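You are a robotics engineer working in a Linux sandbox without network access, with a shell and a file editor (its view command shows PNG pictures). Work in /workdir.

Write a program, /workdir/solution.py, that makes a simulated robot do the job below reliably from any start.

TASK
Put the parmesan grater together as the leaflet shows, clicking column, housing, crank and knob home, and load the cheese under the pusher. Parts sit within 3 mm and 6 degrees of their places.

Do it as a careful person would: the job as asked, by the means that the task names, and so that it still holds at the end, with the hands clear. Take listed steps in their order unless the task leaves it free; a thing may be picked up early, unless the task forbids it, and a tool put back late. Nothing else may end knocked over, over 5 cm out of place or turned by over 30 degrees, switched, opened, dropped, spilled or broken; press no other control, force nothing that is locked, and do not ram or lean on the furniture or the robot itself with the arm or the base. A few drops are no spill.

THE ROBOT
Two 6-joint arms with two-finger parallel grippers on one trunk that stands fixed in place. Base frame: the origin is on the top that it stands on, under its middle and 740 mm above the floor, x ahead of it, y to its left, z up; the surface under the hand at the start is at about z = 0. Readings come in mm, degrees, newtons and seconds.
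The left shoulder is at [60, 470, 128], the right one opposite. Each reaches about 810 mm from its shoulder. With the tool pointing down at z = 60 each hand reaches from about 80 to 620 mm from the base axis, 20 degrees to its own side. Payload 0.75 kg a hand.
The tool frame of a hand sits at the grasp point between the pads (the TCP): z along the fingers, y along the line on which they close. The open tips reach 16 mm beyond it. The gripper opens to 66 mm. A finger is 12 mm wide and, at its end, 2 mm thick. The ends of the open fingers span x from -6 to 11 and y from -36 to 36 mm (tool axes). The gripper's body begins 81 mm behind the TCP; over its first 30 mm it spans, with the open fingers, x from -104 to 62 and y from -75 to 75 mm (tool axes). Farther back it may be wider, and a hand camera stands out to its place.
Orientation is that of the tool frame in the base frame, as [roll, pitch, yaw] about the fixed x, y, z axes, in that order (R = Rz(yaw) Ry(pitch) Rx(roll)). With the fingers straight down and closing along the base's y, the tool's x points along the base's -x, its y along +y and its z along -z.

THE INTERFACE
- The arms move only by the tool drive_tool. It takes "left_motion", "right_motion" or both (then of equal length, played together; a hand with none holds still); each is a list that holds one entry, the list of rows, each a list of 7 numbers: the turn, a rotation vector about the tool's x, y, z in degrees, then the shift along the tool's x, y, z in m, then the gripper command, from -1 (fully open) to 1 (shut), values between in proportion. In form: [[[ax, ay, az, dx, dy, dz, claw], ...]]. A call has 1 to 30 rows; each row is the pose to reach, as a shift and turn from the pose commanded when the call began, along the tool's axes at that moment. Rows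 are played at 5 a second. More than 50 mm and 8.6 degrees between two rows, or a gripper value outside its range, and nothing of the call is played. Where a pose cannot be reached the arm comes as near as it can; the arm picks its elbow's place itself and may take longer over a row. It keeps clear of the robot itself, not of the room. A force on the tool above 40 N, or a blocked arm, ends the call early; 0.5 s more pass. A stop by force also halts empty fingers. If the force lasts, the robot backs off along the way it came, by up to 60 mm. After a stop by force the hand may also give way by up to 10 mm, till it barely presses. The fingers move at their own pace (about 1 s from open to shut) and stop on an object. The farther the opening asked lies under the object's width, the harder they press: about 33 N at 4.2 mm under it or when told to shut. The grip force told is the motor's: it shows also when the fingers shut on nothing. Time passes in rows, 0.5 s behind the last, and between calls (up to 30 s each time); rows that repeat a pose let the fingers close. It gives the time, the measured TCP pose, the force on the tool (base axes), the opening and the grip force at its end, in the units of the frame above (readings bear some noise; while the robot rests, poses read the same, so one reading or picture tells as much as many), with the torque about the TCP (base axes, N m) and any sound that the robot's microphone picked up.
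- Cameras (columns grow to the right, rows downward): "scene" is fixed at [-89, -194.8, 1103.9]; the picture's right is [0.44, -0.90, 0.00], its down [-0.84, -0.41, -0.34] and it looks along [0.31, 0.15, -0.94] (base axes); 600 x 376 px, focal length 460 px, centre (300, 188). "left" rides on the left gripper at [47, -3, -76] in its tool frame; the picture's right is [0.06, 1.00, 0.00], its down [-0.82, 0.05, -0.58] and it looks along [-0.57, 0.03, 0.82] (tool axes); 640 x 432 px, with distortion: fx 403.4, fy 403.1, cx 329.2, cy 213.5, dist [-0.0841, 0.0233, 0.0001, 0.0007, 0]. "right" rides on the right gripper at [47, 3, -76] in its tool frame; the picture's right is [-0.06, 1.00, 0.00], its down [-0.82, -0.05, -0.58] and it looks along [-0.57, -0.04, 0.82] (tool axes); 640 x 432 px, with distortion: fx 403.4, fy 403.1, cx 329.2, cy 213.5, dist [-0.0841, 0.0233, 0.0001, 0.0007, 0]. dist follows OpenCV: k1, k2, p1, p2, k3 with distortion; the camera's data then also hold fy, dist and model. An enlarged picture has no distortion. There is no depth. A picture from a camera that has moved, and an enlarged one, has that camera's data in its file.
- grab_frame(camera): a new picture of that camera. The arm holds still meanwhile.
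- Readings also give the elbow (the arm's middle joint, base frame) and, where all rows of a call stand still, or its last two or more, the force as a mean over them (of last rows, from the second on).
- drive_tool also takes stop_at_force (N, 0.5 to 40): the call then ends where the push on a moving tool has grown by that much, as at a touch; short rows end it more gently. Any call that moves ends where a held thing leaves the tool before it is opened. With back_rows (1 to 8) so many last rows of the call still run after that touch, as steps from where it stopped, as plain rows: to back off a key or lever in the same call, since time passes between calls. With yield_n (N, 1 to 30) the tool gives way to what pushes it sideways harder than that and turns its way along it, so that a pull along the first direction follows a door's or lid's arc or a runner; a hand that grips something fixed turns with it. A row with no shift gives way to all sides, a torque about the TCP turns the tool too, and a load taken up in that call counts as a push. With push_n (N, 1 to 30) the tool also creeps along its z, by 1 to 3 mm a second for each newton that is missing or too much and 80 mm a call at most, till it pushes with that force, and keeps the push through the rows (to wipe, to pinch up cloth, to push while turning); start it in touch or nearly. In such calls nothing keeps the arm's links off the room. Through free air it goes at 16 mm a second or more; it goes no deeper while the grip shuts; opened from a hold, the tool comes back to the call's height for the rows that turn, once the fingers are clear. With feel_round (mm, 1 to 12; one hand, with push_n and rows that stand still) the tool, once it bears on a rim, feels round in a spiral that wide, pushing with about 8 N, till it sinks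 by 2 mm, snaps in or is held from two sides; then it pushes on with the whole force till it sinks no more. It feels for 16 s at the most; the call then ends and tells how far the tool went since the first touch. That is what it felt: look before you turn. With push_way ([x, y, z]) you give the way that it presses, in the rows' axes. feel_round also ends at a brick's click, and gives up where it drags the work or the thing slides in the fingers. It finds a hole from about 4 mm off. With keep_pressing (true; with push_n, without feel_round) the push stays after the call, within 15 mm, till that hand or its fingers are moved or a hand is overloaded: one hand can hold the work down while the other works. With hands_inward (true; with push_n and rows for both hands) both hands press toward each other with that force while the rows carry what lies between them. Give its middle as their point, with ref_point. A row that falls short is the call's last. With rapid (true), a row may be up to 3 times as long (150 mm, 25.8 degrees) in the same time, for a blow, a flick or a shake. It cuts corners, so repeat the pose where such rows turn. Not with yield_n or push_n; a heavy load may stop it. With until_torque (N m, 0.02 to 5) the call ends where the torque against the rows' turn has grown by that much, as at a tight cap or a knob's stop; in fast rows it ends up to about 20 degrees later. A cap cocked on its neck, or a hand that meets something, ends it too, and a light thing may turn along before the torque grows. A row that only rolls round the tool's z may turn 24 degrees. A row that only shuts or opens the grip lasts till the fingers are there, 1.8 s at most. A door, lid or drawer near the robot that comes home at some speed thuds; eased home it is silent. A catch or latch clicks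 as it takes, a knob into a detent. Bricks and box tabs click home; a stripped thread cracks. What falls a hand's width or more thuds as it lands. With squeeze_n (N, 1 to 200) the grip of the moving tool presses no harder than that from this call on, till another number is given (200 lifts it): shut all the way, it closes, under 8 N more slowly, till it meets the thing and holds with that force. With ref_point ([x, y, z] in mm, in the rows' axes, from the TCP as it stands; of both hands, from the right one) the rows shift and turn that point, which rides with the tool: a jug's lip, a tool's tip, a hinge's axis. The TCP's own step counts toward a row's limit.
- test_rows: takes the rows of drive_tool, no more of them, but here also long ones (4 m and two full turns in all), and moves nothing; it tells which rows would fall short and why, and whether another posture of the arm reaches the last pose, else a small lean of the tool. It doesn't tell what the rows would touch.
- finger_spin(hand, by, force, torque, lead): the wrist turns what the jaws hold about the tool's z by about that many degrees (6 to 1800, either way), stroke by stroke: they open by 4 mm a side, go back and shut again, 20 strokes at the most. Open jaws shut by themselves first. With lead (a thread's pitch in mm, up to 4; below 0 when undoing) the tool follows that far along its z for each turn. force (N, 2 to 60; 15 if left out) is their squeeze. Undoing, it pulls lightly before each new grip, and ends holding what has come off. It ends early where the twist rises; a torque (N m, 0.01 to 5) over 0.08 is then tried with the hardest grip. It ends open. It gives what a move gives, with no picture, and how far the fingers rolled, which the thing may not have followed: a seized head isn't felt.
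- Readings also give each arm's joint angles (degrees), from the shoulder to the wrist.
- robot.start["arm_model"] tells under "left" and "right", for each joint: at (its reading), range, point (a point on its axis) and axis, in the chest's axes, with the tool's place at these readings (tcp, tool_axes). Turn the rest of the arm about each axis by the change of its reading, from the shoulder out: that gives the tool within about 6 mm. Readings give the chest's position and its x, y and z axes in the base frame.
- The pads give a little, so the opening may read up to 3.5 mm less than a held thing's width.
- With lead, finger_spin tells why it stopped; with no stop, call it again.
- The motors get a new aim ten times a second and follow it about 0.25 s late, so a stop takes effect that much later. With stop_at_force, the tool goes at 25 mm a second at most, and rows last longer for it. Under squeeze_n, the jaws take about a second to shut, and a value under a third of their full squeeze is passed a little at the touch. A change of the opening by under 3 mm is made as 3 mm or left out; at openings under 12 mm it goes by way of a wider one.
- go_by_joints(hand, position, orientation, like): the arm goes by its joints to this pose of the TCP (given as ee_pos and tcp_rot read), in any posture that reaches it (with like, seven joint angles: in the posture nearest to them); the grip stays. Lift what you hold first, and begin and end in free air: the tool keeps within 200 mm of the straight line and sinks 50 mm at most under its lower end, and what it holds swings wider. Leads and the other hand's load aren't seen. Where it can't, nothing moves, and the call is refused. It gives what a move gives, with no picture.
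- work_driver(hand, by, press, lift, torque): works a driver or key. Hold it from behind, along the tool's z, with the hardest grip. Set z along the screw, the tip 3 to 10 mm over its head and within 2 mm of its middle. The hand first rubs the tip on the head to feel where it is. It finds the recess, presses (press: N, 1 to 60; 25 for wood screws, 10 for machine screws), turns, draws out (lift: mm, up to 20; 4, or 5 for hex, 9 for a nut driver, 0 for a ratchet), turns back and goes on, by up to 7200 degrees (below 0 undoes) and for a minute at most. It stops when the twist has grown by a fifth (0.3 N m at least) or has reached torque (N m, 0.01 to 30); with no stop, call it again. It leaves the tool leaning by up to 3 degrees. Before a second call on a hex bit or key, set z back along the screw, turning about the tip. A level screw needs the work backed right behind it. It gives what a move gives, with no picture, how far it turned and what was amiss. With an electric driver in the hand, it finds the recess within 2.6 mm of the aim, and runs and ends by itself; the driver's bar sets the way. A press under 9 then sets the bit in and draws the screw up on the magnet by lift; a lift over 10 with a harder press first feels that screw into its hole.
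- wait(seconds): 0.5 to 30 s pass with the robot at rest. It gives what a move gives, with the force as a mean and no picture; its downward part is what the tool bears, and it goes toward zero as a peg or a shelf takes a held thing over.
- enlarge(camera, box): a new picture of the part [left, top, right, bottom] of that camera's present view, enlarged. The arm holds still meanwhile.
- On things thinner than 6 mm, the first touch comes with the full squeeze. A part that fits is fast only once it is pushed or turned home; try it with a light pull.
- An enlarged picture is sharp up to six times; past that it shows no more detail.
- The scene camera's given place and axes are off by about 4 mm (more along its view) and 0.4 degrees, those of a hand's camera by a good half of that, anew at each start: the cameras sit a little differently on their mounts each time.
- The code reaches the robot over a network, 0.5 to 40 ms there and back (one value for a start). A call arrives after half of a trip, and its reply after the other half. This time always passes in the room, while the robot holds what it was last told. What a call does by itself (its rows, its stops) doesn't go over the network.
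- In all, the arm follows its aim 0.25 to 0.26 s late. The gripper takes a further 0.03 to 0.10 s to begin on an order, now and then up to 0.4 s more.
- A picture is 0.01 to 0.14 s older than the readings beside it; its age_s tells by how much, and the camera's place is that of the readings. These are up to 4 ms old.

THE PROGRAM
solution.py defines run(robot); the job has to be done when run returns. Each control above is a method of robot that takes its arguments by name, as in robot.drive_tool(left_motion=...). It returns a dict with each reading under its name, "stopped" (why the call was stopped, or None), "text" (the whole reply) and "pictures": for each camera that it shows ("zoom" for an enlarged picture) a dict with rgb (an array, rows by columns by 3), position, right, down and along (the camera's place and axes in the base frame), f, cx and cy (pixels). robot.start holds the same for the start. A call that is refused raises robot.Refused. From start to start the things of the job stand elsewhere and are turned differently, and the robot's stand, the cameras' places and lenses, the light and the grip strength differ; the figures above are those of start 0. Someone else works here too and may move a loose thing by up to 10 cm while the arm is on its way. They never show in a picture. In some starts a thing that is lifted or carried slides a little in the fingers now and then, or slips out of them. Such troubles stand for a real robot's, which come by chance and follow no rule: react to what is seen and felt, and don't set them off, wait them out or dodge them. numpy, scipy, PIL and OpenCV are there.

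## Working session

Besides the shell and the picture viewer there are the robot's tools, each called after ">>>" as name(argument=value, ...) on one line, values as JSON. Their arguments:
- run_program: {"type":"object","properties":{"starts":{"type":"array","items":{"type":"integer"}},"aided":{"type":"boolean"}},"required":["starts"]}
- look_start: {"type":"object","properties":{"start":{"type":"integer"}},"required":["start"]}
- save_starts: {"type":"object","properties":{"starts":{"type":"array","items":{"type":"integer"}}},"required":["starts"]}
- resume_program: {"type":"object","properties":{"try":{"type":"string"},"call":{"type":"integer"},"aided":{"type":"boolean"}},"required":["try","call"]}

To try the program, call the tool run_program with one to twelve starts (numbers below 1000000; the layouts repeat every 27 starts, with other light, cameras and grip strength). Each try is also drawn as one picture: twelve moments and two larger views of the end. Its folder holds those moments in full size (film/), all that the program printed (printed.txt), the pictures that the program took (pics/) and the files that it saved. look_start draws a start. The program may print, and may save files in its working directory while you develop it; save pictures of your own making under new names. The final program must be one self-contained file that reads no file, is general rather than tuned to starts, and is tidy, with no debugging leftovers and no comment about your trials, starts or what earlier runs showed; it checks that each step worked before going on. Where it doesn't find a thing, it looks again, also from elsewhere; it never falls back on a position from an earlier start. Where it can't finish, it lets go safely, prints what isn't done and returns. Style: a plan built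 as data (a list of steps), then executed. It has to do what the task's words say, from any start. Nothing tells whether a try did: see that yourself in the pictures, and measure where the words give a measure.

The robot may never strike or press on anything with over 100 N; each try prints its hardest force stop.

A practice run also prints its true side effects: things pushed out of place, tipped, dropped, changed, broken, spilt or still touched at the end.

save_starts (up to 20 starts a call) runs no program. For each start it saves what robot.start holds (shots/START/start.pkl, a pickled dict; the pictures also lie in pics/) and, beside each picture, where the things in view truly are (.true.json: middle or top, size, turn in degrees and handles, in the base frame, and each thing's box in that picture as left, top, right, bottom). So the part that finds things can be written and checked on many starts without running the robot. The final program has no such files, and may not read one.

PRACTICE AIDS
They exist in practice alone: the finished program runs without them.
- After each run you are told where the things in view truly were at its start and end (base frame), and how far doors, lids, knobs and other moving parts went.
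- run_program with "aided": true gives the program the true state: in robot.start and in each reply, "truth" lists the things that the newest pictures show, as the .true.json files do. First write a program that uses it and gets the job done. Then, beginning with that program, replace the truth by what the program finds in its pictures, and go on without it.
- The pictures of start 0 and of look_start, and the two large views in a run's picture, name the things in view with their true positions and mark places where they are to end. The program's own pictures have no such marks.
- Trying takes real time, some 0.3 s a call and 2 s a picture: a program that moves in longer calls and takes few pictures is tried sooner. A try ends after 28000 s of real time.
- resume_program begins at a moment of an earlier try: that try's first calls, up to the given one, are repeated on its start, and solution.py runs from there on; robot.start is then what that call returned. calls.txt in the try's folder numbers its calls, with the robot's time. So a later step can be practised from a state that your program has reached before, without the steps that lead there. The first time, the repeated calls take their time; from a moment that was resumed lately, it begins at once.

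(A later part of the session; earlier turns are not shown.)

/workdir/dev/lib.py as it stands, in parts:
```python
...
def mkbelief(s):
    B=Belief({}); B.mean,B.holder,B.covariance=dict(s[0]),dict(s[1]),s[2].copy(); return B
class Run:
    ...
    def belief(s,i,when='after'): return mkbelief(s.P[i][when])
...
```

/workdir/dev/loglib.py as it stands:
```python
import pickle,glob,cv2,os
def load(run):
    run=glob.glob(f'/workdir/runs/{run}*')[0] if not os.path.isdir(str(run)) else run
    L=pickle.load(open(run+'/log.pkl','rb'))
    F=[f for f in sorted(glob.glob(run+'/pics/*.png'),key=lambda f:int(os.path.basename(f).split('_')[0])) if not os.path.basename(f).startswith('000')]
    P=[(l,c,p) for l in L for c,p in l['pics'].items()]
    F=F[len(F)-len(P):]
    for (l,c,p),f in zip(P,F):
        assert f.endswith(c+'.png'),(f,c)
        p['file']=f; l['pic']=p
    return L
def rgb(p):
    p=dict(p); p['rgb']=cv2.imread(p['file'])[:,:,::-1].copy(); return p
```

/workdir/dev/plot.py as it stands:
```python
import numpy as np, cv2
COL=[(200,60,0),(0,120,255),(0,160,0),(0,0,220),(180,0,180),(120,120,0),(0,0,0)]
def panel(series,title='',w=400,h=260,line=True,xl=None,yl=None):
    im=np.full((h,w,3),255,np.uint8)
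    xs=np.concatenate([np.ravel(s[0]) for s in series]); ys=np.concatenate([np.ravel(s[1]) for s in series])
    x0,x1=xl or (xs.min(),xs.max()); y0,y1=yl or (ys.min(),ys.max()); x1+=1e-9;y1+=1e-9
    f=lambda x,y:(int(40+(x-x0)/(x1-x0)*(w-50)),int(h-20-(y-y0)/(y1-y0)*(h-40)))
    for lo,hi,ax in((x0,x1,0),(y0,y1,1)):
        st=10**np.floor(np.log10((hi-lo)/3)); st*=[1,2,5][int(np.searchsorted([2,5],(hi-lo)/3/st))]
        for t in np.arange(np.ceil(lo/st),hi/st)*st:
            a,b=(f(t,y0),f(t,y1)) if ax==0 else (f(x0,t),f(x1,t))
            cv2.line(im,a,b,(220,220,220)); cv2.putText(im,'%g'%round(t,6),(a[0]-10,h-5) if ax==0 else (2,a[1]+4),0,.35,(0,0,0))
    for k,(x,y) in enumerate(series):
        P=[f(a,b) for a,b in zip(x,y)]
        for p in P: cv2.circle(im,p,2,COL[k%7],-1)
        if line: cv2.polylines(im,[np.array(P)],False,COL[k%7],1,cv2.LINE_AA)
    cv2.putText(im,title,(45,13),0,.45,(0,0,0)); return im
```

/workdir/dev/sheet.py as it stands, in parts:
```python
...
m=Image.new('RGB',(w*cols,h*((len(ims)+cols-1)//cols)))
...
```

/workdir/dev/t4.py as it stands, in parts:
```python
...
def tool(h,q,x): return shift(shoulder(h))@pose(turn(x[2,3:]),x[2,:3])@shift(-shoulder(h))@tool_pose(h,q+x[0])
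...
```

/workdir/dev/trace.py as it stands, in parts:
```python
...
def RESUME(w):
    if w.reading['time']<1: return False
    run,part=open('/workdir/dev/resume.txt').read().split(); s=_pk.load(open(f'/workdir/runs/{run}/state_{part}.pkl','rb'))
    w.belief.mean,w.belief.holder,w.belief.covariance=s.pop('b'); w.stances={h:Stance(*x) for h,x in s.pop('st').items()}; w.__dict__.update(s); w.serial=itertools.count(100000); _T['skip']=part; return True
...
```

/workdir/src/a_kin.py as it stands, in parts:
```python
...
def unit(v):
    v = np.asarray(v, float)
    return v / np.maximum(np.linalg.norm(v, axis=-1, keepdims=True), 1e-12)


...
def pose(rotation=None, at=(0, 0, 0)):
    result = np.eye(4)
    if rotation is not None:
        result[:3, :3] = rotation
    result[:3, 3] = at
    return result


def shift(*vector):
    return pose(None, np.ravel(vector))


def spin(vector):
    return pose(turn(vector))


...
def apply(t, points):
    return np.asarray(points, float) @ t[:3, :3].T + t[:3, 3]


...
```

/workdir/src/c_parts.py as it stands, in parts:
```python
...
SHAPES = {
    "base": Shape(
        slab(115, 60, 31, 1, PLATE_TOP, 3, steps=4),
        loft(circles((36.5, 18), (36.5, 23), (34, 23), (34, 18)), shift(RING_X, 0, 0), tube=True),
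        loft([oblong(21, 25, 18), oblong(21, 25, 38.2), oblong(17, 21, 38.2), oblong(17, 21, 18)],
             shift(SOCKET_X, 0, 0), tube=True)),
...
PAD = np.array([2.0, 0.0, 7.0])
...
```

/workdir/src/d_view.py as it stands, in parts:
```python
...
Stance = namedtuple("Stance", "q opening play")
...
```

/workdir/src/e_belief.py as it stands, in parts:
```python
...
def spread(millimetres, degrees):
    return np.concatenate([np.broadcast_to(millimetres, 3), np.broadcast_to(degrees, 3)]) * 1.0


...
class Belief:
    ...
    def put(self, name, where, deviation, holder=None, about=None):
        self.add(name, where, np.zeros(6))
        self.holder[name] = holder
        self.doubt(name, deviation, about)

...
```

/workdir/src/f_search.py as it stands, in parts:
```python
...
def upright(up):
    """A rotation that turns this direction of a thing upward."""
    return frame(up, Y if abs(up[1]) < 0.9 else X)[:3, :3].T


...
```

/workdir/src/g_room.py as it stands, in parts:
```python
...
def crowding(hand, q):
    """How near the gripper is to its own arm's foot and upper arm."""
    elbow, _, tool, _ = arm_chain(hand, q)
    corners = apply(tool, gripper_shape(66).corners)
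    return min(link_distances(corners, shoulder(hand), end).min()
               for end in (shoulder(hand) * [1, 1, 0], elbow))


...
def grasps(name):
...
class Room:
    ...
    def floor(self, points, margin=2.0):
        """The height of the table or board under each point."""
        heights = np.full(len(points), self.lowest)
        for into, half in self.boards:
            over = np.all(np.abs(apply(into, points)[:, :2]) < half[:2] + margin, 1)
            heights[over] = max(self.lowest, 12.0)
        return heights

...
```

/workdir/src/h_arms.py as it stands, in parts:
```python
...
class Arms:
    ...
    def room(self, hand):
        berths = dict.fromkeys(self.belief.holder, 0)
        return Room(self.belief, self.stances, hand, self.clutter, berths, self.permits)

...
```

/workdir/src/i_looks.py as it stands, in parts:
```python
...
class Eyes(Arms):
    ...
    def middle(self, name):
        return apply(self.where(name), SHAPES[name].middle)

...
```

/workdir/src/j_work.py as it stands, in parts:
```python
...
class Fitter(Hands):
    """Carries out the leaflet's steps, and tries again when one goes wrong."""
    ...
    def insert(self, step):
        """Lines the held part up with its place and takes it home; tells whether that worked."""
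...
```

```bash
cd /workdir && cat src/i_looks.py; cat dev/mock.py | head -80
```

```text
# ----------------------------------------------------------------------------------------------
# Looking about with the hands' cameras
# ----------------------------------------------------------------------------------------------
SPOTS = np.array([(x, y, 25.0) for x in range(60, 680, 25) for y in range(-600, 601, 25)])
# The stretch of table that each hand looks over first.
PATCHES = {"left": np.array([[110.0, 30.0], [540.0, 520.0]]),
           "right": np.array([[70.0, -470.0], [620.0, 30.0]])}
EXPECTED = {"left": ["small board", "bowl", "drum", "cheese"],
            "right": ["wide board", "housing", "hopper", "column", "pusher", "crank", "knob"]}
SURE, LIKELY = 0.55, 0.42


def within(points, region):
    return np.all((points[..., :2] >= region[0]) & (points[..., :2] <= region[1]), -1)


def around(point, reach):
    return np.clip([point[:2] - reach, point[:2] + reach], *TABLE)


class Eyes(Arms):
    """Chooses where to look from, and keeps the belief in step with the pictures."""

    def __init__(self, robot):
        super().__init__(robot)
        pictures = robot.start["pictures"]
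        self.gains = {hand: white_balance(pictures[hand]) for hand in SIDE}
        self.lenses = {hand: self.view_of(pictures[hand], hand) for hand in SIDE}
        self.openings = {hand: cv2.erode(lens.free, np.ones((25, 25))).ravel()
                         for hand, lens in self.lenses.items()}

    def view_of(self, picture, hand):
        stance = self.stances[hand]
        exact = postures(hand, camera_pose(picture) @ inverse(self.mounts[hand]), -8)
        q = next((q for q in exact if np.abs(q - stance.q).max() < 1), stance.q)
        return View(picture, hand, {**self.stances, hand: stance._replace(q=q)}, self.gains[hand],
                    self.mounts[hand])

    def snap(self, hand, point=None, reach=0.0):
        """A new view; enlarged, if a point is given, to so many mm round it."""
        if point is None:
            picture = self.robot.grab_frame(camera=hand)["pictures"][hand]
        else:
            lens = self.lenses[hand]
            seen = apply(inverse(self.where(hand) @ self.belief.mean[hand, "mount"]), point)
            size = np.array(lens.free.shape[::-1])
            half = size * np.clip(reach * lens.f / max(seen[2], 1) / size[1], 0.12, 0.5)
            centre = np.clip(lens.pixels(seen), half, size - half)
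            box = np.round(np.r_[centre - half, centre + half]).astype(int).tolist()
            picture = self.robot.enlarge(camera=hand, box=box)["pictures"]["zoom"]
        return self.view_of(picture, hand)

    def middle(self, name):
        return apply(self.where(name), SHAPES[name].middle)

    def track(self, view, name):
        seen, self.belief = tracked_in(self.belief, view, name)
        return seen

    def take_bearings(self, view):
        """Places a view by the large things that it shows."""
        known = [name for name in LANDMARKS[:3] if name in self.belief.holder]
        for name in sorted(known, key=lambda name: -self.belief.sight(view, name, 100).share):
            self.track(view, name)

    def go_to_view(self, hand, targets, distances, elevations, worth):
        """Takes a camera to the best clear place from which it sees one of the targets."""
        room, now, options = self.room(hand), self.stances[hand].q, []
        mount, failures = self.belief.mean[hand, "mount"], itertools.count()
        for _ in range(1500):
            target = targets[RANDOM.integers(len(targets))]
            toward = about_z(RANDOM.uniform(0, 360)) @ about_y(-RANDOM.uniform(*elevations)) @ X
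            camera = frame(-toward, RANDOM.normal(size=3),
                           target + RANDOM.uniform(*distances) * toward) @ spin(5 * X)
            (q,), strain = room.strain([camera @ inverse(mount)])
            if strain < 2.5 and abs(q[3]) < 100:
                cost = 0.1 * strain + joint_travel(q, now) / 2500 - worth(camera, q)
                options.append((cost, q, camera[:3, 3], target))
        for _, q, eye, target in sorted(options, key=lambda option: option[0]):
            stances = {**self.stances, hand: self.stances[hand]._replace(q=q, opening=OPEN)}
            if (room.clearance(q, OPEN) > 28 and crowding(hand, q) > CROWDED and not
                    self.belief.hidden(eye, target + 45 * unit([eye - target]), stances).any()):
                path = room.route(now, q, OPEN)
                if path:
                    self.jaws[hand] = OPEN
                    return self.travel(hand, q, path)
                if next(failures) > 3:
                    break
        raise Mishap(f"the {hand} camera finds no place to look from")

    def look(self, hand, targets, distances, elevations, worth):
        self.go_to_view(hand, targets, distances, elevations, worth)
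        self.views.append(self.snap(hand))
        self.take_bearings(self.views[-1])
        return self.views[-1]

    def covered(self, hand, camera, points):
        rays = camera[:3, 3] - points
        cells = self.lenses[hand].cells(*apply(inverse(camera), points).T)
        return (self.openings[hand][cells] * ramp(np.linalg.norm(rays, axis=1), 600, 430)
                * ramp(unit(rays)[:, 2], 0.45, 0.7))

    def scan(self, hand, region, count):
        """Takes so many views of a region, each of what has been seen least."""
        spots = SPOTS[within(SPOTS, region)]
        for _ in range(count):
            need = 0.4 ** sum((self.covered(view.hand, self.belief.camera(view), spots)
                               for view in self.views if view.hand == hand), np.zeros(len(spots)))
            targets = spots[RANDOM.choice(len(spots), 60, p=need / need.sum())]
            self.look(hand, targets, (300, 380), (55, 90),
                      lambda camera, q: self.covered(hand, camera, spots) @ need / need.sum())

    def calibrate(self, hand):
        """Learns an arm's errors by looking at the base from unlike postures."""
        seen = []

        def novelty(camera, q):
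            return min([norm((q - before) / [60, 40, 50, 90, 70, 400]) for before in seen] + [1.0])

        for _ in range(7):
            view = self.look(hand, [self.middle("base")], (270, 350), (45, 85), novelty)
            if self.belief.support(view, "base")[0] > 0.45:
                seen.append(view.stances[hand].q)
            if len(seen) == 3:
                return
        raise Mishap(f"the {hand} camera does not make out the base")

    def find(self, name, views, region, hint=None):
        """Searches views for a thing and believes in it if the evidence, returned, suffices."""
        score, belief = found_in(self.belief, views, name, region, hint)
        if score > LIKELY:
            self.belief = belief
        return score

    def apart_from(self, name, points):
        """Which points are not over or close by a thing."""
        corners = SHAPES[name].corners
        box = np.column_stack([corners.min(0), corners.max(0)]).reshape(1, 6)
        return box_distances(apply(inverse(self.where(name)), points * [1, 1, 0] + 8 * Z), box) > 25

    def chart_clutter(self):
        """Marks what is neither bare table nor a known thing, as high as the views let it be."""
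        grid = np.array(list(itertools.product(range(150, 700, 12), range(-640, 641, 12),
                                               (8, 30, 55))))
        seen, bare = np.zeros(len(grid)), np.zeros(len(grid), bool)
        for view in self.views:
            camera = self.belief.camera(view)
            cells = view.cells(*apply(inverse(camera), grid).T)
            free = view.free.ravel()[cells] > 0
            free[free] = ~self.belief.hidden(camera[:3, 3], grid[free], view.stances)
            seen += free
            bare |= free & (cv2.blur(view.colour("table"), (5, 5)).ravel()[cells] > 60)
        for name in self.belief.holder:
            bare |= ~self.apart_from(name, grid)
        solid = np.cumprod((~bare & (seen > 0)).reshape(-1, 3), 1).ravel() > 0
        self.clutter = grid[solid].astype(float)

    def survey(self):
        """Finds the base, learns the arms by it, and finds the things expected on each side."""
        centre = np.array([[200.0, -150.0], [420.0, 220.0]])
        self.park("right")
        for attempt in range(8):
            self.scan("left", centre + 20 * attempt * np.array([[-1], [1]]), 1)
            if self.find("base", self.views[-1:], TABLE) > LIKELY:
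                break
        else:
            raise Mishap("the base is not to be seen")
        for hand in SIDE:
            self.calibrate(hand)
            self.scan(hand, PATCHES[hand], 6 if hand == "left" else 9)
            self.park(hand)
        for hand, names in EXPECTED.items():
            for name in names:
                views = [view for view in self.views if view.hand == hand or name in LANDMARKS]
                self.find(name, views, np.clip(PATCHES[hand] + [[-40], [40]], *TABLE))
        self.find_peg()
        self.find_leaflet()
        self.chart_clutter()
        self.views = []

    def find_peg(self):
        """Settles at which end of the wide board its peg stands: in doubt, at the far one."""
        name, turned = "wide board", self.belief.copy()
        if name in turned.holder:
            turned.mean[name] = self.where(name) @ spin(180 * Z)
            LOG("peg", self.where(name)[0, 1], sum(peg_vote(self.belief, v) for v in self.views), sum(peg_vote(turned, v) for v in self.views))  # DEV
            vote = sum(peg_vote(turned, view) - peg_vote(self.belief, view) for view in self.views)
            if vote > 15 * self.where(name)[0, 1]:
                self.belief = followed(self.belief, self.views, name, turned.where(name),
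                                       spread([1, 1, 0.1], [0.03, 0.03, 0.3]))

    def find_leaflet(self):
        """Finds the leaflet, with a look at each of its lower corners if the views are too few."""
        score, belief = found_in(self.belief, self.views, "leaflet", TABLE)
        LOG("leaflet", score)  # DEV
        if score > SURE:
            self.belief = belief
        elif score:
            for corner in apply(belief.where("leaflet"), [(-170, -75, 30), (170, -75, 30)]):
                self.look(self.nearer_hand(corner, None), [corner], (300, 380), (40, 70),
                          lambda camera, q: 0)
            self.find("leaflet", self.views, TABLE)

    def look_round(self, hand, point, elevations):
        """Looks at a point closely, from a side that the views so far do not have."""
        ways = [self.belief.camera(view)[:3, 3] - point for view in self.views]
        return self.look(hand, [point], (200, 270), elevations, lambda camera, q: min(
            [angle_between(camera[:3, 3] - point, way) / 50 for way in ways] + [1.0]))

    def inspect(self, name, preferred):
        """Looks at a loose part closely from several sides; tells whether it is there."""
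        point, hint, self.views = self.middle(name), self.where(name), []
        hand = self.nearer_hand(point, preferred)
        self.look_round(hand, point, (40, 75))
        for count in range(2, 5):
            self.look_round(hand, point, (40, 75))
            score = self.find(name, self.views, around(point, 60), hint)
            if score > SURE or score < 0.1 * count:
                break
            if score > LIKELY:
                point = self.middle(name)
        if score > LIKELY:
            self.clutter = self.clutter[self.apart_from(name, self.clutter)]
            if name == "housing":
                self.tell_ends_apart(hand)
            self.check_neighbours(name)
            self.set_on_floor(name, self.room(hand))
        else:
            self.belief.drop(name)
        return score > LIKELY

    def set_on_floor(self, name, room):
        """Takes out an error in a part's height that has it sink into what it rests on."""
        where = self.where(name)
        points = apply(where, SHAPES[name].skin(2.5))
        sunk = (room.floor(points, -3) - points[:, 2]).max()
        if 0 < sunk < 8:
            self.belief.mean[name] = shift(sunk * Z) @ where
            self.belief.doubt(name, spread(sunk * Z, 0), pose(where[:3, :3].T))

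    def tell_ends_apart(self, hand):
        """Looks at the housing's ends until it is plain which one is open."""
        vote = sum(mouth_vote(self.belief, view) for view in self.views)

        def end_on(camera, q):
            return 3 * abs(unit(apply(inverse(self.where("housing") @ BARREL), camera[:3, 3]))[2])

        for _ in range(3):
            if abs(vote) > 0.7:
                break
            barrel = self.where("housing") @ BARREL
            view = self.look(hand, [barrel[:3, 3]], (190, 300), (25, 90), end_on)
            self.track(view, "housing")
            vote += mouth_vote(self.belief, view)
        LOG("vote", vote, len(self.views))  # DEV
        if vote < 0:
            self.belief = followed(self.belief, self.views, "housing",
                                   self.where("housing") @ spin(180 * Z), spread(2, 2))

    def check_neighbours(self, name):
        """Follows the other loose parts that the views show, in case they have been moved."""
        for other in self.loose():
            views = [view for view in self.views if self.covered(
                view.hand, self.belief.camera(view), self.middle(other)[None])[0] > 0.5]
            if other != name and views and not sum(bool(self.track(view, other)) for view in views):
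                self.find(other, self.views, around(self.middle(other), 130), self.where(other))

    def locate(self, name, hand):
        """Makes sure of a loose part's pose, searching ever wider if it is not where it was."""
        searches = [(looker, np.clip(PATCHES[looker] + [[-90], [90]], *TABLE), 8)
                    for looker in (hand, OTHER[hand])]
        try:
            if name in self.belief.holder:
                last = self.middle(name)
                if self.inspect(name, hand):
                    return
                searches.insert(0, (self.nearer_hand(last, hand), around(last, 160), 3))
            for looker, region, count in searches:
                self.park(OTHER[looker])
                self.scan(looker, region, count)
                if self.find(name, self.views, region) > LIKELY and self.inspect(name, hand):
                    return
                self.views = []
            raise Mishap(f"the {name} is not to be found")
        finally:
            self.views = []

    def nearer_hand(self, point, preferred):
        """The hand that is best placed to look at a point; the other one makes way."""
        hand = min(SIDE, key=lambda hand: norm(point - shoulder(hand)) - 200 * (hand == preferred))
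        self.park(OTHER[hand])
        return hand

    def fitted(self):
        return [name for name in PLACES if self.belief.holder.get(name) == "base"]

    def track_grater(self, view, but=None):
        """Follows the base and what is on it; below 0 if the view mostly speaks against them."""
        names = [name for name in ["base", *self.fitted()] if name not in (but, "cheese")]
        names.sort(key=lambda name: -self.belief.sight(view, name, 100).share * SHAPES[name].radius)
        results = [self.track(view, name) for name in names]
        return results.count(True) - results.count(False)

    def check_grater(self):
        """Makes sure that the base is where it was, and finds it anew if it is not."""
        self.views = []
        for _ in range(3):
            view = self.look("left", [self.middle("base")], (300, 380), (45, 80),
                             lambda camera, q: RANDOM.uniform())
            if evidence(self.belief, [view], "base") > 0.35:
                break
        else:
            before, riders = self.belief, {name: self.belief.mean[name] for name in self.fitted()}
            self.belief = before.copy()
            for name in riders:
                self.belief.drop(name)
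            if self.find("base", self.views, around(self.middle("base"), 180)) <= LIKELY:
                self.belief = before
                raise Mishap("the base is not to be seen")
            for name, where in riders.items():
                self.belief.put(name, where, spread(1, 1), "base")
        self.views = []
        self.park("left")
from lib import *
class Mock:
    class Refused(Exception): pass
    def __init__(s,st):
        s.start=pickle.load(open(f'/workdir/shots/{st}/start.pkl','rb')); s.q={h:np.delete(s.start['arm_model'][h]['at'],2) for h in SIDE}; s.t=0; s.op={h:66 for h in SIDE}
        s.M={h:inverse(tool_pose(h,s.q[h]))@camera_pose(s.start['pictures'][h]) for h in SIDE}
    def reply(s):
        r=dict(time=s.t,text='',stopped=None,pictures={})
        for h in SIDE:
            q=s.q[h]+sag(h,s.q[h]); T=tool_pose(h,q)
            r.update({h+'_ee_pos':T[:3,3].round(1),h+'_tcp_rot':Rotation.from_matrix(T[:3,:3]).as_euler('xyz',True).round(1),h+'_joint angles':np.insert(q,2,0).round(1),h+'_opening':s.op[h],h+'_mean force':[0,0,0],h+'_ft_force':[0,0,0]})
        return r
    def go_by_joints(s,hand,like,**k): s.q[hand]=np.delete(like,2); return s.reply()
    def drive_tool(s,**k):
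        for h in SIDE:
            if h+'_motion' in k:
                T0=T=tool_pose(h,s.q[h]); rows=k[h+'_motion'][0]; assert len(rows)<=30
                for r in rows:
                    N=T0@pose(turn(r[:3]),1000*np.array(r[3:6])); d,a=gap(T,N); assert d<50 and a<8.6; T=N
                    s.q[h]=min(postures(h,T,0),key=lambda q:abs(q-s.q[h]).sum())
        s.t+=len(rows)*.2+.6; return s.reply()
    def grab_frame(s,camera):
        p=dict(s.start['pictures'][camera]); T=tool_pose(camera,s.q[camera]+sag(camera,s.q[camera]))@s.M[camera]
        p.update(right=T[:3,0],down=T[:3,1],along=T[:3,2],position=T[:3,3]); return dict(pictures={camera:p},text='')
if __name__=='__main__':
    m=Mock(0); c=Eyes(m); t=time.time(); c.travel('right',PARKED); print(m.t,time.time()-t)
    c.scan('left',PATCHES['left'],6); print(m.t,time.time()-t); c.travel('left',PARKED)
    c.scan('right',PATCHES['right'],9); print(m.t,time.time()-t)
    for v in c.views: print(v.stances[v.hand].q.round(),c.belief.camera(v)[:3,3].round())
    n=sum(c.covered(v.hand,c.belief.camera(v),SPOTS) for v in c.views).reshape(25,-1)
    for r in n[::-2]: print(''.join('%d'%min(9,round(x)) for x in r[::-1]))
    c.chart_clutter(); print(time.time()-t,{n:len(grasps(n)) for n in PINCHES})
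```

```bash
cd /workdir && ls -d runs/*_start{22,49,76} 2>/dev/null; ls runs/019_start49 runs/021_start55 2>/dev/null; ls runs/024_start130/pics | tail -12; cat dev/sheet.py; rm -f pics/m.png; python - <<'E'
import cv2,glob,os,numpy as np
F=sorted(glob.glob('runs/024_start130/pics/*right.png'),key=lambda f:int(os.path.basename(f).split('_')[0]))[-4:]
ims=[cv2.imread(f) for f in F]
cv2.imwrite('pics/m.png',np.vstack([np.hstack(ims[:2]),np.hstack(ims[2:])]))
print(F)
E
```

```text
runs/017_start49
runs/021_start55:
calls.txt
cell.pkl
film
film.png
log.pkl
pics
printed.txt
solution.py
start.pkl
state_bowl.pkl
state_cheese.pkl
state_column.pkl
state_crank.pkl
state_drum.pkl
state_hopper.pkl
state_housing.pkl
state_knob.pkl
state_pusher.pkl
trace.txt
465_right.json
465_right.png
469_left.json
469_left.png
472_right.json
472_right.png
474_right.json
474_right.png
476_right.json
476_right.png
478_right.json
478_right.png
# sheet.py cols width run:from-to ...
import sys,glob,os
from PIL import Image,ImageDraw
cols,w=int(sys.argv[1]),int(sys.argv[2]); h=w*432//640; ims=[]
for a in sys.argv[3:]:
    r,rg=a.split(':'); rs=[(int(x.split('-')[0]),int(x.split('-')[-1])) for x in rg.split(',')]
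    for f in sorted(glob.glob(f'/workdir/runs/{r}/pics/*.png'),key=lambda f:int(os.path.basename(f).split('_')[0])):
        if any(lo<=int(os.path.basename(f).split('_')[0])<=hi for lo,hi in rs):
            im=Image.open(f).convert('RGB').resize((w,h)); ImageDraw.Draw(im).text((3,3),r[-3:]+' '+os.path.basename(f),fill='yellow'); ims.append(im)
m=Image.new('RGB',(w*cols,h*((len(ims)+cols-1)//cols)))
for i,im in enumerate(ims): m.paste(im,(w*(i%cols),h*(i//cols)))
m.save('/workdir/pics/m.png'); print(len(ims))
['runs/024_start130/pics/472_right.png', 'runs/024_start130/pics/474_right.png', 'runs/024_start130/pics/476_right.png', 'runs/024_start130/pics/478_right.png']
```

View /workdir/pics/m.png

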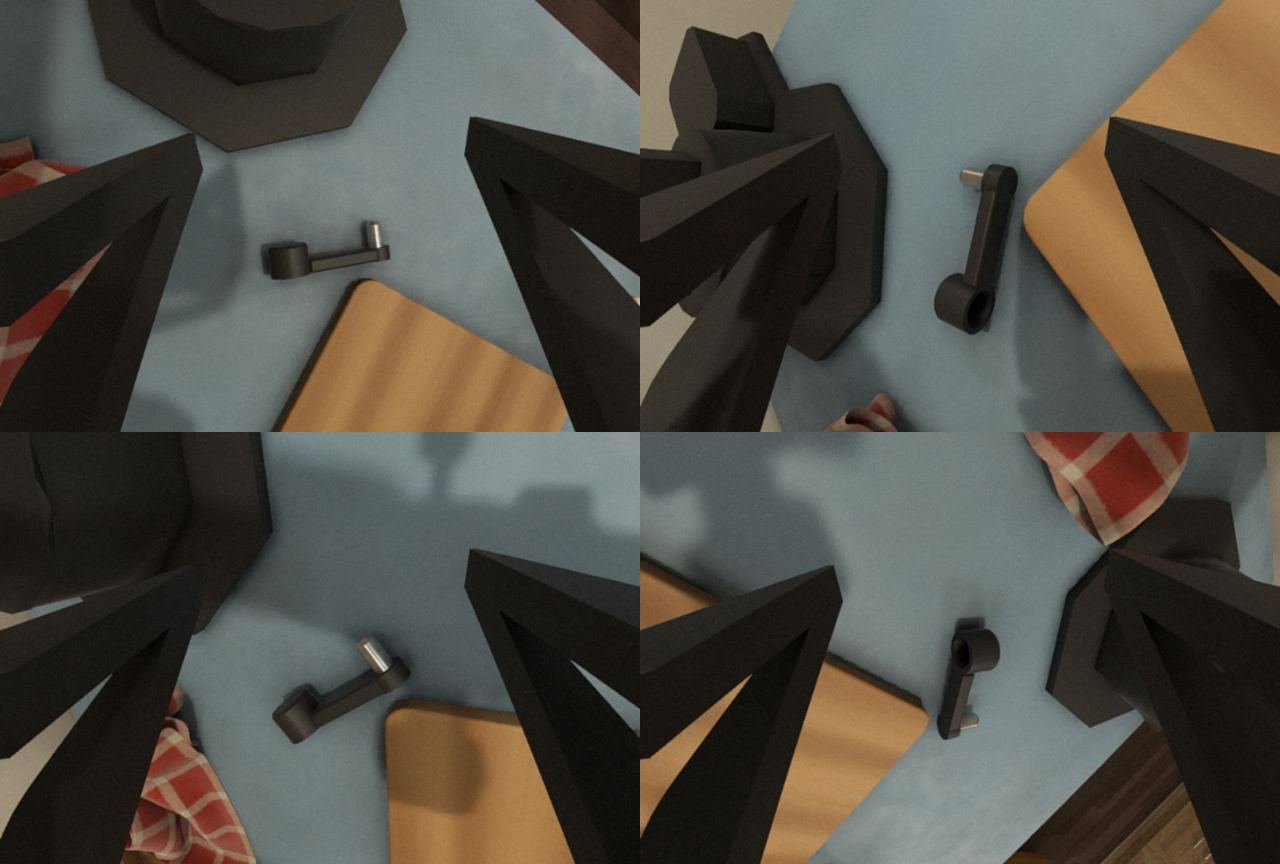

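```bash
cd /workdir && grep -c test_rows runs/024_start130/calls.txt; grep test_rows runs/024_start130/calls.txt | tail -3; cat runs/024_start130/pics/472_right.json; echo; cat > dev/off.py <<'E'
from lib import *
LOG=lambda *a:None
def fitter(run,part,permit=100):
    s=pickle.load(open(f'/workdir/runs/{run}/state_{part}.pkl','rb'))
    w=Fitter.__new__(Fitter); w.belief=mkbelief(s.pop('b')); w.stances={h:Stance(*x) for h,x in s.pop('st').items()}; w.__dict__.update(s)
    w.permits=lambda hand,qs: min(crowding(hand,q) for q in qs)>permit
    return w
def lay(w,name,up,x,y,yaw):
    rest=pose(upright(unit(np.array(up,float)))); sh=SHAPES[name]
    m,low=apply(rest,sh.middle),apply(rest,sh.corners)[:,2].min()
    z=w.room('right').floor(np.array([[x,y,0.]]))[0]
    T=shift(x,y,z)@spin(yaw*Z)@shift(-m[0],-m[1],-low)@rest
    w.belief.put(name,T,spread(1,1)); return T
E
cat > /tmp/o1.py <<'E'
import sys; sys.path.insert(0,'/workdir/dev')
from off import *
w=fitter('021_start55','crank')
for n in w.belief.holder: print(n,w.middle(n).round())
for g in grasps('crank'): print(round(g.cost,1),g.width,apply(g.tool,PAD),g.tool[:3,2],g.tool[:3,1])
E
timeout 300 python /tmp/o1.py; sed -n 1,161p src/a_kin.py | sed -n 20,161p
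```

```text
9
234 388.9 s test_rows
235 388.9 s test_rows
236 389.0 s test_rows
{"position": [199.7, -410.1, 273.4], "right": [-0.4386, 0.8492, 0.2937], "down": [0.8849, 0.4652, -0.0236], "along": [-0.1567, 0.2497, -0.9556], "f": 403.4, "cx": 329.2, "cy": 213.5, "fy": 403.1, "dist": [-0.0841, 0.0233, 0.0001, 0.0007, 0], "model": "radial", "age_s": 0.12}
base [271. -24.  19.]
small board [300. 273.   6.]
cheese [362. 331.  27.]
wide board [ 321. -294.   12.]
hopper [ 372. -388.   28.]
pusher [ 296. -243.   45.]
crank [ 201. -383.   25.]
knob [ 483. -386.   12.]
leaflet [591. -74. 134.]
bowl [273.  19.  42.]
column [268. -67.  60.]
housing [268. -67. 144.]
drum [268. -63. 132.]
0.0 26 [ 0.   0.  14.5] [ 0.  0. -1.] [0.64 0.77 0.  ]
0.0 26 [ 0.   0.  14.5] [ 0.  0. -1.] [0. 1. 0.]
0.0 26 [ 0.   0.  14.5] [ 0.  0. -1.] [-0.64  0.77  0.  ]
0.0 26 [ 0.   0.  14.5] [ 0.  0. -1.] [-0.64 -0.77  0.  ]
0.0 26 [ 0.   0.  14.5] [ 0.  0. -1.] [ 0. -1.  0.]
0.0 26 [ 0.   0.  14.5] [ 0.  0. -1.] [ 0.64 -0.77  0.  ]
0.1 26 [ 0.   0.  14.5] [ 0.2  -0.17 -0.97] [0.64 0.77 0.  ]
0.1 26 [ 0.   0.  14.5] [-0.2   0.17 -0.97] [0.64 0.77 0.  ]
0.1 26 [ 0.   0.  14.5] [ 0.26  0.   -0.97] [0. 1. 0.]
0.1 26 [ 0.   0.  14.5] [-0.26  0.   -0.97] [0. 1. 0.]
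0.1 26 [ 0.   0.  14.5] [ 0.2   0.17 -0.97] [-0.64  0.77  0.  ]
0.1 26 [ 0.   0.  14.5] [-0.2  -0.17 -0.97] [-0.64  0.77  0.  ]
0.1 26 [ 0.   0.  14.5] [-0.2   0.17 -0.97] [-0.64 -0.77  0.  ]
0.1 26 [ 0.   0.  14.5] [-0.26  0.   -0.97] [ 0. -1.  0.]
0.1 26 [ 0.   0.  14.5] [ 0.26  0.   -0.97] [ 0. -1.  0.]
0.1 26 [ 0.   0.  14.5] [-0.2  -0.17 -0.97] [ 0.64 -0.77  0.  ]
0.1 26 [ 0.   0.  14.5] [ 0.2   0.17 -0.97] [ 0.64 -0.77  0.  ]
0.2 26 [ 0.   0.  14.5] [ 0.38 -0.32 -0.87] [0.64 0.77 0.  ]
0.2 26 [ 0.   0.  14.5] [-0.38  0.32 -0.87] [ 0.64  0.77 -0.  ]
0.2 26 [ 0.   0.  14.5] [ 0.5   0.   -0.87] [0. 1. 0.]
0.2 26 [ 0.   0.  14.5] [-0.5   0.   -0.87] [0. 1. 0.]
0.2 26 [ 0.   0.  14.5] [ 0.38  0.32 -0.87] [-0.64  0.77 -0.  ]
0.2 26 [ 0.   0.  14.5] [-0.38 -0.32 -0.87] [-0.64  0.77  0.  ]
0.2 26 [ 0.   0.  14.5] [-0.38  0.32 -0.87] [-0.64 -0.77  0.  ]
0.2 26 [ 0.   0.  14.5] [ 0.38 -0.32 -0.87] [-0.64 -0.77 -0.  ]
0.2 26 [ 0.   0.  14.5] [-0.5   0.   -0.87] [ 0. -1.  0.]
0.2 26 [ 0.   0.  14.5] [ 0.5   0.   -0.87] [ 0. -1.  0.]
0.2 26 [ 0.   0.  14.5] [-0.38 -0.32 -0.87] [ 0.64 -0.77 -0.  ]
0.2 26 [ 0.   0.  14.5] [ 0.38  0.32 -0.87] [ 0.64 -0.77  0.  ]
0.3 26 [ 0.   0.  18.5] [ 0.  0. -1.] [-1.  0.  0.]
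0.3 26 [ 0.   0.  18.5] [ 0.  0. -1.] [ 1. -0.  0.]
0.4 26 [ 0.   0.  18.5] [ 0.    0.26 -0.97] [-1.  0. -0.]
0.4 26 [ 0.   0.  18.5] [-0.   -0.26 -0.97] [-1.  0.  0.]
0.4 26 [ 0.   0.  18.5] [-0.   -0.26 -0.97] [ 1. -0. -0.]
0.4 26 [ 0.   0.  18.5] [ 0.    0.26 -0.97] [ 1. -0.  0.]
0.5 26 [ 0.   0.  14.5] [ 0.54 -0.45 -0.71] [0.64 0.77 0.  ]
0.5 26 [ 0.   0.  14.5] [-0.54  0.45 -0.71] [ 0.64  0.77 -0.  ]
0.5 26 [ 0.   0.  14.5] [ 0.71  0.   -0.71] [0. 1. 0.]
0.5 26 [ 0.   0.  14.5] [-0.71  0.   -0.71] [0. 1. 0.]
0.5 26 [ 0.   0.  14.5] [ 0.54  0.45 -0.71] [-0.64  0.77 -0.  ]
0.5 26 [ 0.   0.  14.5] [-0.54 -0.45 -0.71] [-0.64  0.77  0.  ]
0.5 26 [ 0.   0.  14.5] [-0.54  0.45 -0.71] [-0.64 -0.77  0.  ]
0.5 26 [ 0.   0.  14.5] [ 0.54 -0.45 -0.71] [-0.64 -0.77 -0.  ]
0.5 26 [ 0.   0.  14.5] [-0.71  0.   -0.71] [ 0. -1.  0.]
0.5 26 [ 0.   0.  14.5] [ 0.71  0.   -0.71] [ 0. -1.  0.]
0.5 26 [ 0.   0.  14.5] [-0.54 -0.45 -0.71] [ 0.64 -0.77 -0.  ]
0.5 26 [ 0.   0.  14.5] [ 0.54  0.45 -0.71] [ 0.64 -0.77  0.  ]
0.6 26 [ 0.   0.  18.5] [ 0.    0.5  -0.87] [-1.  0. -0.]
0.6 26 [ 0.   0.  18.5] [-0.   -0.5  -0.87] [-1.  0.  0.]
0.6 26 [ 0.   0.  18.5] [-0.   -0.5  -0.87] [ 1. -0. -0.]
0.6 26 [ 0.   0.  18.5] [ 0.    0.5  -0.87] [ 1. -0.  0.]
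0.8 26 [ 0.   0.  18.5] [ 0.    0.71 -0.71] [-1.  0.  0.]
0.8 26 [ 0.   0.  18.5] [-0.   -0.71 -0.71] [-1.  0.  0.]
0.8 26 [ 0.   0.  18.5] [-0.   -0.71 -0.71] [ 1. -0.  0.]
0.8 26 [ 0.   0.  18.5] [ 0.    0.71 -0.71] [ 1. -0.  0.]
0.9 26 [ 0.   0.  14.5] [ 0.66 -0.56 -0.5 ] [ 0.64  0.77 -0.  ]
0.9 26 [ 0.   0.  14.5] [ 0.87  0.   -0.5 ] [0. 1. 0.]
0.9 26 [ 0.   0.  14.5] [-0.87  0.   -0.5 ] [0. 1. 0.]
0.9 26 [ 0.   0.  14.5] [ 0.66  0.56 -0.5 ] [-0.64  0.77  0.  ]
0.9 26 [ 0.   0.  14.5] [ 0.66 -0.56 -0.5 ] [-0.64 -0.77  0.  ]
0.9 26 [ 0.   0.  14.5] [-0.87  0.   -0.5 ] [ 0. -1.  0.]
0.9 26 [ 0.   0.  14.5] [ 0.87  0.   -0.5 ] [ 0. -1.  0.]
0.9 26 [ 0.   0.  14.5] [ 0.66  0.56 -0.5 ] [ 0.64 -0.77 -0.  ]
1.2 26 [ 0.   0.  18.5] [ 0.    0.87 -0.5 ] [-1.  0. -0.]
1.2 26 [ 0.   0.  18.5] [-0.   -0.87 -0.5 ] [-1.  0.  0.]
1.2 26 [ 0.   0.  18.5] [-0.   -0.87 -0.5 ] [ 1. -0. -0.]
1.2 26 [ 0.   0.  18.5] [ 0.    0.87 -0.5 ] [ 1. -0.  0.]
1.4 26 [ 0.   0.  14.5] [ 0.74 -0.62 -0.26] [0.64 0.77 0.  ]
1.4 26 [ 0.   0.  14.5] [ 0.97  0.   -0.26] [0. 1. 0.]
1.4 26 [ 0.   0.  14.5] [-0.97  0.   -0.26] [0. 1. 0.]
1.4 26 [ 0.   0.  14.5] [ 0.74  0.62 -0.26] [-0.64  0.77  0.  ]
1.4 26 [ 0.   0.  14.5] [ 0.74 -0.62 -0.26] [-0.64 -0.77  0.  ]
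1.4 26 [ 0.   0.  14.5] [-0.97  0.   -0.26] [ 0. -1.  0.]
1.4 26 [ 0.   0.  14.5] [ 0.97  0.   -0.26] [ 0. -1.  0.]
1.4 26 [ 0.   0.  14.5] [ 0.74  0.62 -0.26] [ 0.64 -0.77  0.  ]
1.7 26 [ 0.   0.  18.5] [ 0.    0.97 -0.26] [-1.  0.  0.]
1.7 26 [ 0.   0.  18.5] [-0.   -0.97 -0.26] [-1.  0.  0.]
1.7 26 [ 0.   0.  18.5] [-0.   -0.97 -0.26] [ 1. -0.  0.]
1.7 26 [ 0.   0.  18.5] [ 0.    0.97 -0.26] [ 1. -0.  0.]
2.0 26 [ 0.   0.  14.5] [ 0.77 -0.64 -0.  ] [ 0.64  0.77 -0.  ]
2.0 26 [ 0.   0.  14.5] [ 1.  0. -0.] [0. 1. 0.]
2.0 26 [ 0.   0.  14.5] [-1.  0. -0.] [0. 1. 0.]
2.0 26 [ 0.   0.  14.5] [ 0.77  0.64 -0.  ] [-0.64  0.77  0.  ]
2.0 26 [ 0.   0.  14.5] [ 0.77 -0.64 -0.  ] [-0.64 -0.77  0.  ]
2.0 26 [ 0.   0.  14.5] [-1.  0. -0.] [ 0. -1.  0.]
2.0 26 [ 0.   0.  14.5] [ 1.  0. -0.] [ 0. -1.  0.]
2.0 26 [ 0.   0.  14.5] [ 0.77  0.64 -0.  ] [ 0.64 -0.77 -0.  ]
2.3 26 [ 0.   0.  18.5] [ 0.  1. -0.] [-1.  0.  0.]
2.3 26 [ 0.   0.  18.5] [-0. -1. -0.] [ 1. -0.  0.]
2.5 15 [30.  0.  8.] [ 0.  0. -1.] [0. 1. 0.]
2.5 15 [30.  0.  8.] [ 0.  0. -1.] [ 0. -1.  0.]
2.6 15 [30.  0.  8.] [ 0.26  0.   -0.97] [0. 1. 0.]
2.6 15 [30.  0.  8.] [-0.26  0.   -0.97] [0. 1. 0.]
2.6 15 [30.  0.  8.] [-0.26  0.   -0.97] [ 0. -1.  0.]
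2.6 15 [30.  0.  8.] [ 0.26  0.   -0.97] [ 0. -1.  0.]
2.7 15 [30.  0.  8.] [ 0.5   0.   -0.87] [0. 1. 0.]
2.7 15 [30.  0.  8.] [-0.5   0.   -0.87] [0. 1. 0.]
2.7 15 [30.  0.  8.] [-0.5   0.   -0.87] [ 0. -1.  0.]
2.7 15 [30.  0.  8.] [ 0.5   0.   -0.87] [ 0. -1.  0.]
2.7 26 [ 0.   0.  14.5] [ 0.74 -0.62  0.26] [0.64 0.77 0.  ]
2.7 26 [ 0.   0.  14.5] [0.97 0.   0.26] [0. 1. 0.]
2.7 26 [ 0.   0.  14.5] [-0.97  0.    0.26] [0. 1. 0.]
2.7 26 [ 0.   0.  14.5] [0.74 0.62 0.26] [-0.64  0.77  0.  ]
2.7 26 [ 0.   0.  14.5] [ 0.74 -0.62  0.26] [-0.64 -0.77  0.  ]
2.7 26 [ 0.   0.  14.5] [-0.97  0.    0.26] [ 0. -1.  0.]
2.7 26 [ 0.   0.  14.5] [0.97 0.   0.26] [ 0. -1.  0.]
2.7 26 [ 0.   0.  14.5] [0.74 0.62 0.26] [ 0.64 -0.77  0.  ]
3.0 15 [30.  0.  8.] [ 0.71  0.   -0.71] [0. 1. 0.]
3.0 15 [30.  0.  8.] [-0.71  0.   -0.71] [0. 1. 0.]
3.0 15 [30.  0.  8.] [-0.71  0.   -0.71] [ 0. -1.  0.]
3.0 15 [30.  0.  8.] [ 0.71  0.   -0.71] [ 0. -1.  0.]
3.4 15 [30.  0.  8.] [ 0.87  0.   -0.5 ] [0. 1. 0.]
3.4 15 [30.  0.  8.] [-0.87  0.   -0.5 ] [0. 1. 0.]
3.4 15 [30.  0.  8.] [-0.87  0.   -0.5 ] [ 0. -1.  0.]
3.4 15 [30.  0.  8.] [ 0.87  0.   -0.5 ] [ 0. -1.  0.]
3.6 26 [ 0.   0.  14.5] [ 0.66 -0.56  0.5 ] [0.64 0.77 0.  ]
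3.6 26 [ 0.   0.  14.5] [0.87 0.   0.5 ] [0. 1. 0.]
3.6 26 [ 0.   0.  14.5] [-0.87  0.    0.5 ] [0. 1. 0.]
3.6 26 [ 0.   0.  14.5] [0.66 0.56 0.5 ] [-0.64  0.77 -0.  ]
3.6 26 [ 0.   0.  14.5] [ 0.66 -0.56  0.5 ] [-0.64 -0.77 -0.  ]
3.6 26 [ 0.   0.  14.5] [-0.87  0.    0.5 ] [ 0. -1.  0.]
3.6 26 [ 0.   0.  14.5] [0.87 0.   0.5 ] [ 0. -1.  0.]
3.6 26 [ 0.   0.  14.5] [0.66 0.56 0.5 ] [ 0.64 -0.77  0.  ]
3.9 15 [30.  0.  8.] [ 0.97  0.   -0.26] [0. 1. 0.]
3.9 15 [30.  0.  8.] [-0.97  0.   -0.26] [0. 1. 0.]
3.9 15 [30.  0.  8.] [-0.97  0.   -0.26] [ 0. -1.  0.]
3.9 15 [30.  0.  8.] [ 0.97  0.   -0.26] [ 0. -1.  0.]
4.5 26 [ 0.   0.  14.5] [ 0.54 -0.45  0.71] [0.64 0.77 0.  ]
4.5 26 [ 0.   0.  14.5] [0.71 0.   0.71] [0. 1. 0.]
4.5 26 [ 0.   0.  14.5] [-0.71  0.    0.71] [0. 1. 0.]
4.5 26 [ 0.   0.  14.5] [0.54 0.45 0.71] [-0.64  0.77  0.  ]
4.5 26 [ 0.   0.  14.5] [ 0.54 -0.45  0.71] [-0.64 -0.77  0.  ]
4.5 26 [ 0.   0.  14.5] [-0.71  0.    0.71] [ 0. -1.  0.]
4.5 26 [ 0.   0.  14.5] [0.71 0.   0.71] [ 0. -1.  0.]
4.5 26 [ 0.   0.  14.5] [0.54 0.45 0.71] [ 0.64 -0.77  0.  ]
4.5 15 [30.  0.  8.] [ 1.  0. -0.] [0. 1. 0.]
4.5 15 [30.  0.  8.] [-1.  0. -0.] [0. 1. 0.]
4.5 15 [30.  0.  8.] [-1.  0. -0.] [ 0. -1.  0.]
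4.5 15 [30.  0.  8.] [ 1.  0. -0.] [ 0. -1.  0.]
5.2 15 [30.  0.  8.] [0.97 0.   0.26] [0. 1. 0.]
5.2 15 [30.  0.  8.] [-0.97  0.    0.26] [0. 1. 0.]
5.2 15 [30.  0.  8.] [-0.97  0.    0.26] [ 0. -1.  0.]
5.2 15 [30.  0.  8.] [0.97 0.   0.26] [ 0. -1.  0.]
5.6 26 [ 0.   0.  14.5] [ 0.38 -0.32  0.87] [ 0.64  0.77 -0.  ]
5.6 26 [ 0.   0.  14.5] [0.5  0.   0.87] [0. 1. 0.]
5.6 26 [ 0.   0.  14.5] [-0.5   0.    0.87] [0. 1. 0.]
5.6 26 [ 0.   0.  14.5] [0.38 0.32 0.87] [-0.64  0.77  0.  ]
5.6 26 [ 0.   0.  14.5] [ 0.38 -0.32  0.87] [-0.64 -0.77  0.  ]
5.6 26 [ 0.   0.  14.5] [-0.5   0.    0.87] [ 0. -1.  0.]
5.6 26 [ 0.   0.  14.5] [0.5  0.   0.87] [ 0. -1.  0.]
5.6 26 [ 0.   0.  14.5] [0.38 0.32 0.87] [ 0.64 -0.77 -0.  ]
6.1 15 [30.  0.  8.] [-0.87  0.    0.5 ] [0. 1. 0.]
6.1 15 [30.  0.  8.] [-0.87  0.    0.5 ] [ 0. -1.  0.]
6.1 15 [30.  0.  8.] [0.87 0.   0.5 ] [ 0. -1.  0.]
6.7 26 [ 0.   0.  14.5] [ 0.2  -0.17  0.97] [0.64 0.77 0.  ]
6.7 26 [ 0.   0.  14.5] [0.26 0.   0.97] [0. 1. 0.]
6.7 26 [ 0.   0.  14.5] [-0.26  0.    0.97] [0. 1. 0.]
6.7 26 [ 0.   0.  14.5] [0.2  0.17 0.97] [-0.64  0.77  0.  ]
6.7 26 [ 0.   0.  14.5] [ 0.2  -0.17  0.97] [-0.64 -0.77  0.  ]
6.7 26 [ 0.   0.  14.5] [-0.26  0.    0.97] [ 0. -1.  0.]
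6.7 26 [ 0.   0.  14.5] [0.26 0.   0.97] [ 0. -1.  0.]
6.7 26 [ 0.   0.  14.5] [0.2  0.17 0.97] [ 0.64 -0.77  0.  ]
7.0 15 [30.  0.  8.] [-0.71  0.    0.71] [0. 1. 0.]
7.0 15 [30.  0.  8.] [-0.71  0.    0.71] [ 0. -1.  0.]
7.0 15 [30.  0.  8.] [0.71 0.   0.71] [ 0. -1.  0.]
8.0 26 [ 0.   0.  14.5] [-0.  0.  1.] [0. 1. 0.]
8.0 26 [ 0.   0.  14.5] [0. 0. 1.] [ 0. -1.  0.]
8.1 15 [30.  0.  8.] [0.5  0.   0.87] [0. 1. 0.]
8.1 15 [30.  0.  8.] [-0.5   0.    0.87] [0. 1. 0.]
8.1 15 [30.  0.  8.] [-0.5   0.    0.87] [ 0. -1.  0.]
8.1 15 [30.  0.  8.] [0.5  0.   0.87] [ 0. -1.  0.]
9.2 15 [30.  0.  8.] [0.26 0.   0.97] [0. 1. 0.]
9.2 15 [30.  0.  8.] [-0.26  0.    0.97] [0. 1. 0.]
9.2 15 [30.  0.  8.] [-0.26  0.    0.97] [ 0. -1.  0.]
9.2 15 [30.  0.  8.] [0.26 0.   0.97] [ 0. -1.  0.]
10.5 15 [30.  0.  8.] [-0.  0.  1.] [0. 1. 0.]
10.5 15 [30.  0.  8.] [0. 0. 1.] [ 0. -1.  0.]
# ----------------------------------------------------------------------------------------------
X, Y, Z = np.eye(3)
SIDE = {"left": 1.0, "right": -1.0}
OTHER = {"left": "right", "right": "left"}
UPPER_ARM, FOREARM, HAND_LENGTH = np.array([59.55, 0.0, 300.0]), 300.0, 199.8
JOINT_LOW = np.array([-175.0, -104.0, 2.0, -175.0, -105.0, -175.0])
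JOINT_HIGH = np.array([175.0, 70.0, 178.0, 175.0, 126.0, 175.0])


def unit(v):
    v = np.asarray(v, float)
    return v / np.maximum(np.linalg.norm(v, axis=-1, keepdims=True), 1e-12)


def norm(v):
    return float(np.linalg.norm(v))


def turn(vector):
    """Rotation matrix of a rotation vector in degrees."""
    return cv2.Rodrigues(np.radians(np.asarray(vector, float)))[0]


def turn_vector(matrix):
    return Rotation.from_matrix(matrix[:3, :3]).as_rotvec(degrees=True)


def pose(rotation=None, at=(0, 0, 0)):
    result = np.eye(4)
    if rotation is not None:
        result[:3, :3] = rotation
    result[:3, 3] = at
    return result


def shift(*vector):
    return pose(None, np.ravel(vector))


def spin(vector):
    return pose(turn(vector))


def inverse(t):
    return pose(t[:3, :3].T, -t[:3, :3].T @ t[:3, 3])


def apply(t, points):
    return np.asarray(points, float) @ t[:3, :3].T + t[:3, 3]


def angle_between(a, b):
    return math.degrees(math.acos(max(-1.0, min(1.0, float(np.dot(unit(a), unit(b)))))))


def gap(a, b, point=(0, 0, 0)):
    """Distance (at a point of the body) and angle between two poses."""
    cosine = (np.sum(a[:3, :3] * b[:3, :3]) - 1) / 2
    return norm(apply(a, point) - apply(b, point)), math.degrees(math.acos(max(-1, min(1, cosine))))


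def blend(a, b, share):
    step = turn_vector(a[:3, :3].T @ b[:3, :3])
    return pose(a[:3, :3] @ turn(step * share), a[:3, 3] + share * (b[:3, 3] - a[:3, 3]))


def frame(z, y, at=(0, 0, 0)):
    """The pose with this z axis whose y axis lies nearest to y."""
    z = unit(z)
    x = unit(np.cross(y, z))
    return pose(np.column_stack([x, np.cross(z, x), z]), at)


def adjoint(t):
    """Maps a small shift and turn given in the frame t to the frame that t is given in."""
    result = np.kron(np.eye(2), t[:3, :3])
    result[:3, 3:] = np.radians(np.cross(t[:3, 3], t[:3, :3].T)).T
    return result


def about_y(degrees):
    c, s = math.cos(math.radians(degrees)), math.sin(math.radians(degrees))
    return np.array([[c, 0, s], [0, 1, 0], [-s, 0, c]])


def about_z(degrees):
    c, s = math.cos(math.radians(degrees)), math.sin(math.radians(degrees))
    return np.array([[c, -s, 0], [s, c, 0], [0, 0, 1]])


def shoulder(hand):
    return np.array([60.0, 470.0 * SIDE[hand], 128.0])


def arm_chain(hand, q):
    """Elbow, wrist, tool pose and the six joint axes at joint angles q."""
    sign = -SIDE[hand]
    waist = about_z(sign * q[0])
    fore = waist @ about_y(q[1] + q[2])
    rolled = fore @ about_z(sign * q[3])
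    tool = rolled @ about_y(q[4]) @ about_z(sign * q[5])
    elbow = shoulder(hand) + waist @ about_y(q[1]) @ UPPER_ARM
    wrist = elbow + FOREARM * fore[:, 2]
    axes = np.array([sign * Z, waist[:, 1], waist[:, 1], sign * fore[:, 2], rolled[:, 1],
                     sign * tool[:, 2]])
    return elbow, wrist, pose(tool, wrist + HAND_LENGTH * tool[:, 2]), axes


def tool_pose(hand, q):
    return arm_chain(hand, q)[2]


def jacobian(hand, q):
    """Shift (mm) and turn (degrees) of the tool, in base axes, for a degree of each joint."""
    elbow, wrist, tool, axes = arm_chain(hand, q)
    pivots = np.array([shoulder(hand), shoulder(hand), elbow, wrist, wrist, wrist])
    return np.vstack([np.radians(np.cross(axes, tool[:3, 3] - pivots)).T, axes.T])


def postures(hand, tool, margin=3.0):
    """All joint angles, elbow up, that reach the tool pose with this margin to the joints' ends."""
    sign = -SIDE[hand]
    reach = tool[:3, 3] - HAND_LENGTH * tool[:3, 2] - shoulder(hand)
    upper, span = norm(UPPER_ARM), norm(reach)
    bend = (span ** 2 - upper ** 2 - FOREARM ** 2) / (2 * upper * FOREARM)
    if not -0.95 < bend < 0.985:
        return []
    bend = math.acos(bend)
    lean = (math.atan2(math.hypot(reach[0], reach[1]), reach[2])
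            - math.atan2(FOREARM * math.sin(bend), upper + FOREARM * math.cos(bend)))
    crook = math.atan2(UPPER_ARM[0], UPPER_ARM[2])
    yaw, q2, q3 = np.degrees([math.atan2(reach[1], reach[0]), lean - crook, bend + crook])
    m = (about_z(yaw) @ about_y(q2 + q3)).T @ tool[:3, :3]
    found = []
    for flip in (1, -1):
        q4 = math.atan2(flip * m[1, 2], flip * m[0, 2])
        q5 = flip * math.acos(max(-1.0, min(1.0, m[2, 2])))
        q6 = math.atan2(flip * m[2, 1], -flip * m[2, 0])
        q = np.array([sign * yaw, q2, q3, *np.degrees([sign * q4, q5, sign * q6])])
        if np.all(q > JOINT_LOW + margin) and np.all(q < JOINT_HIGH - margin):
            found.append(q)
    return found
```

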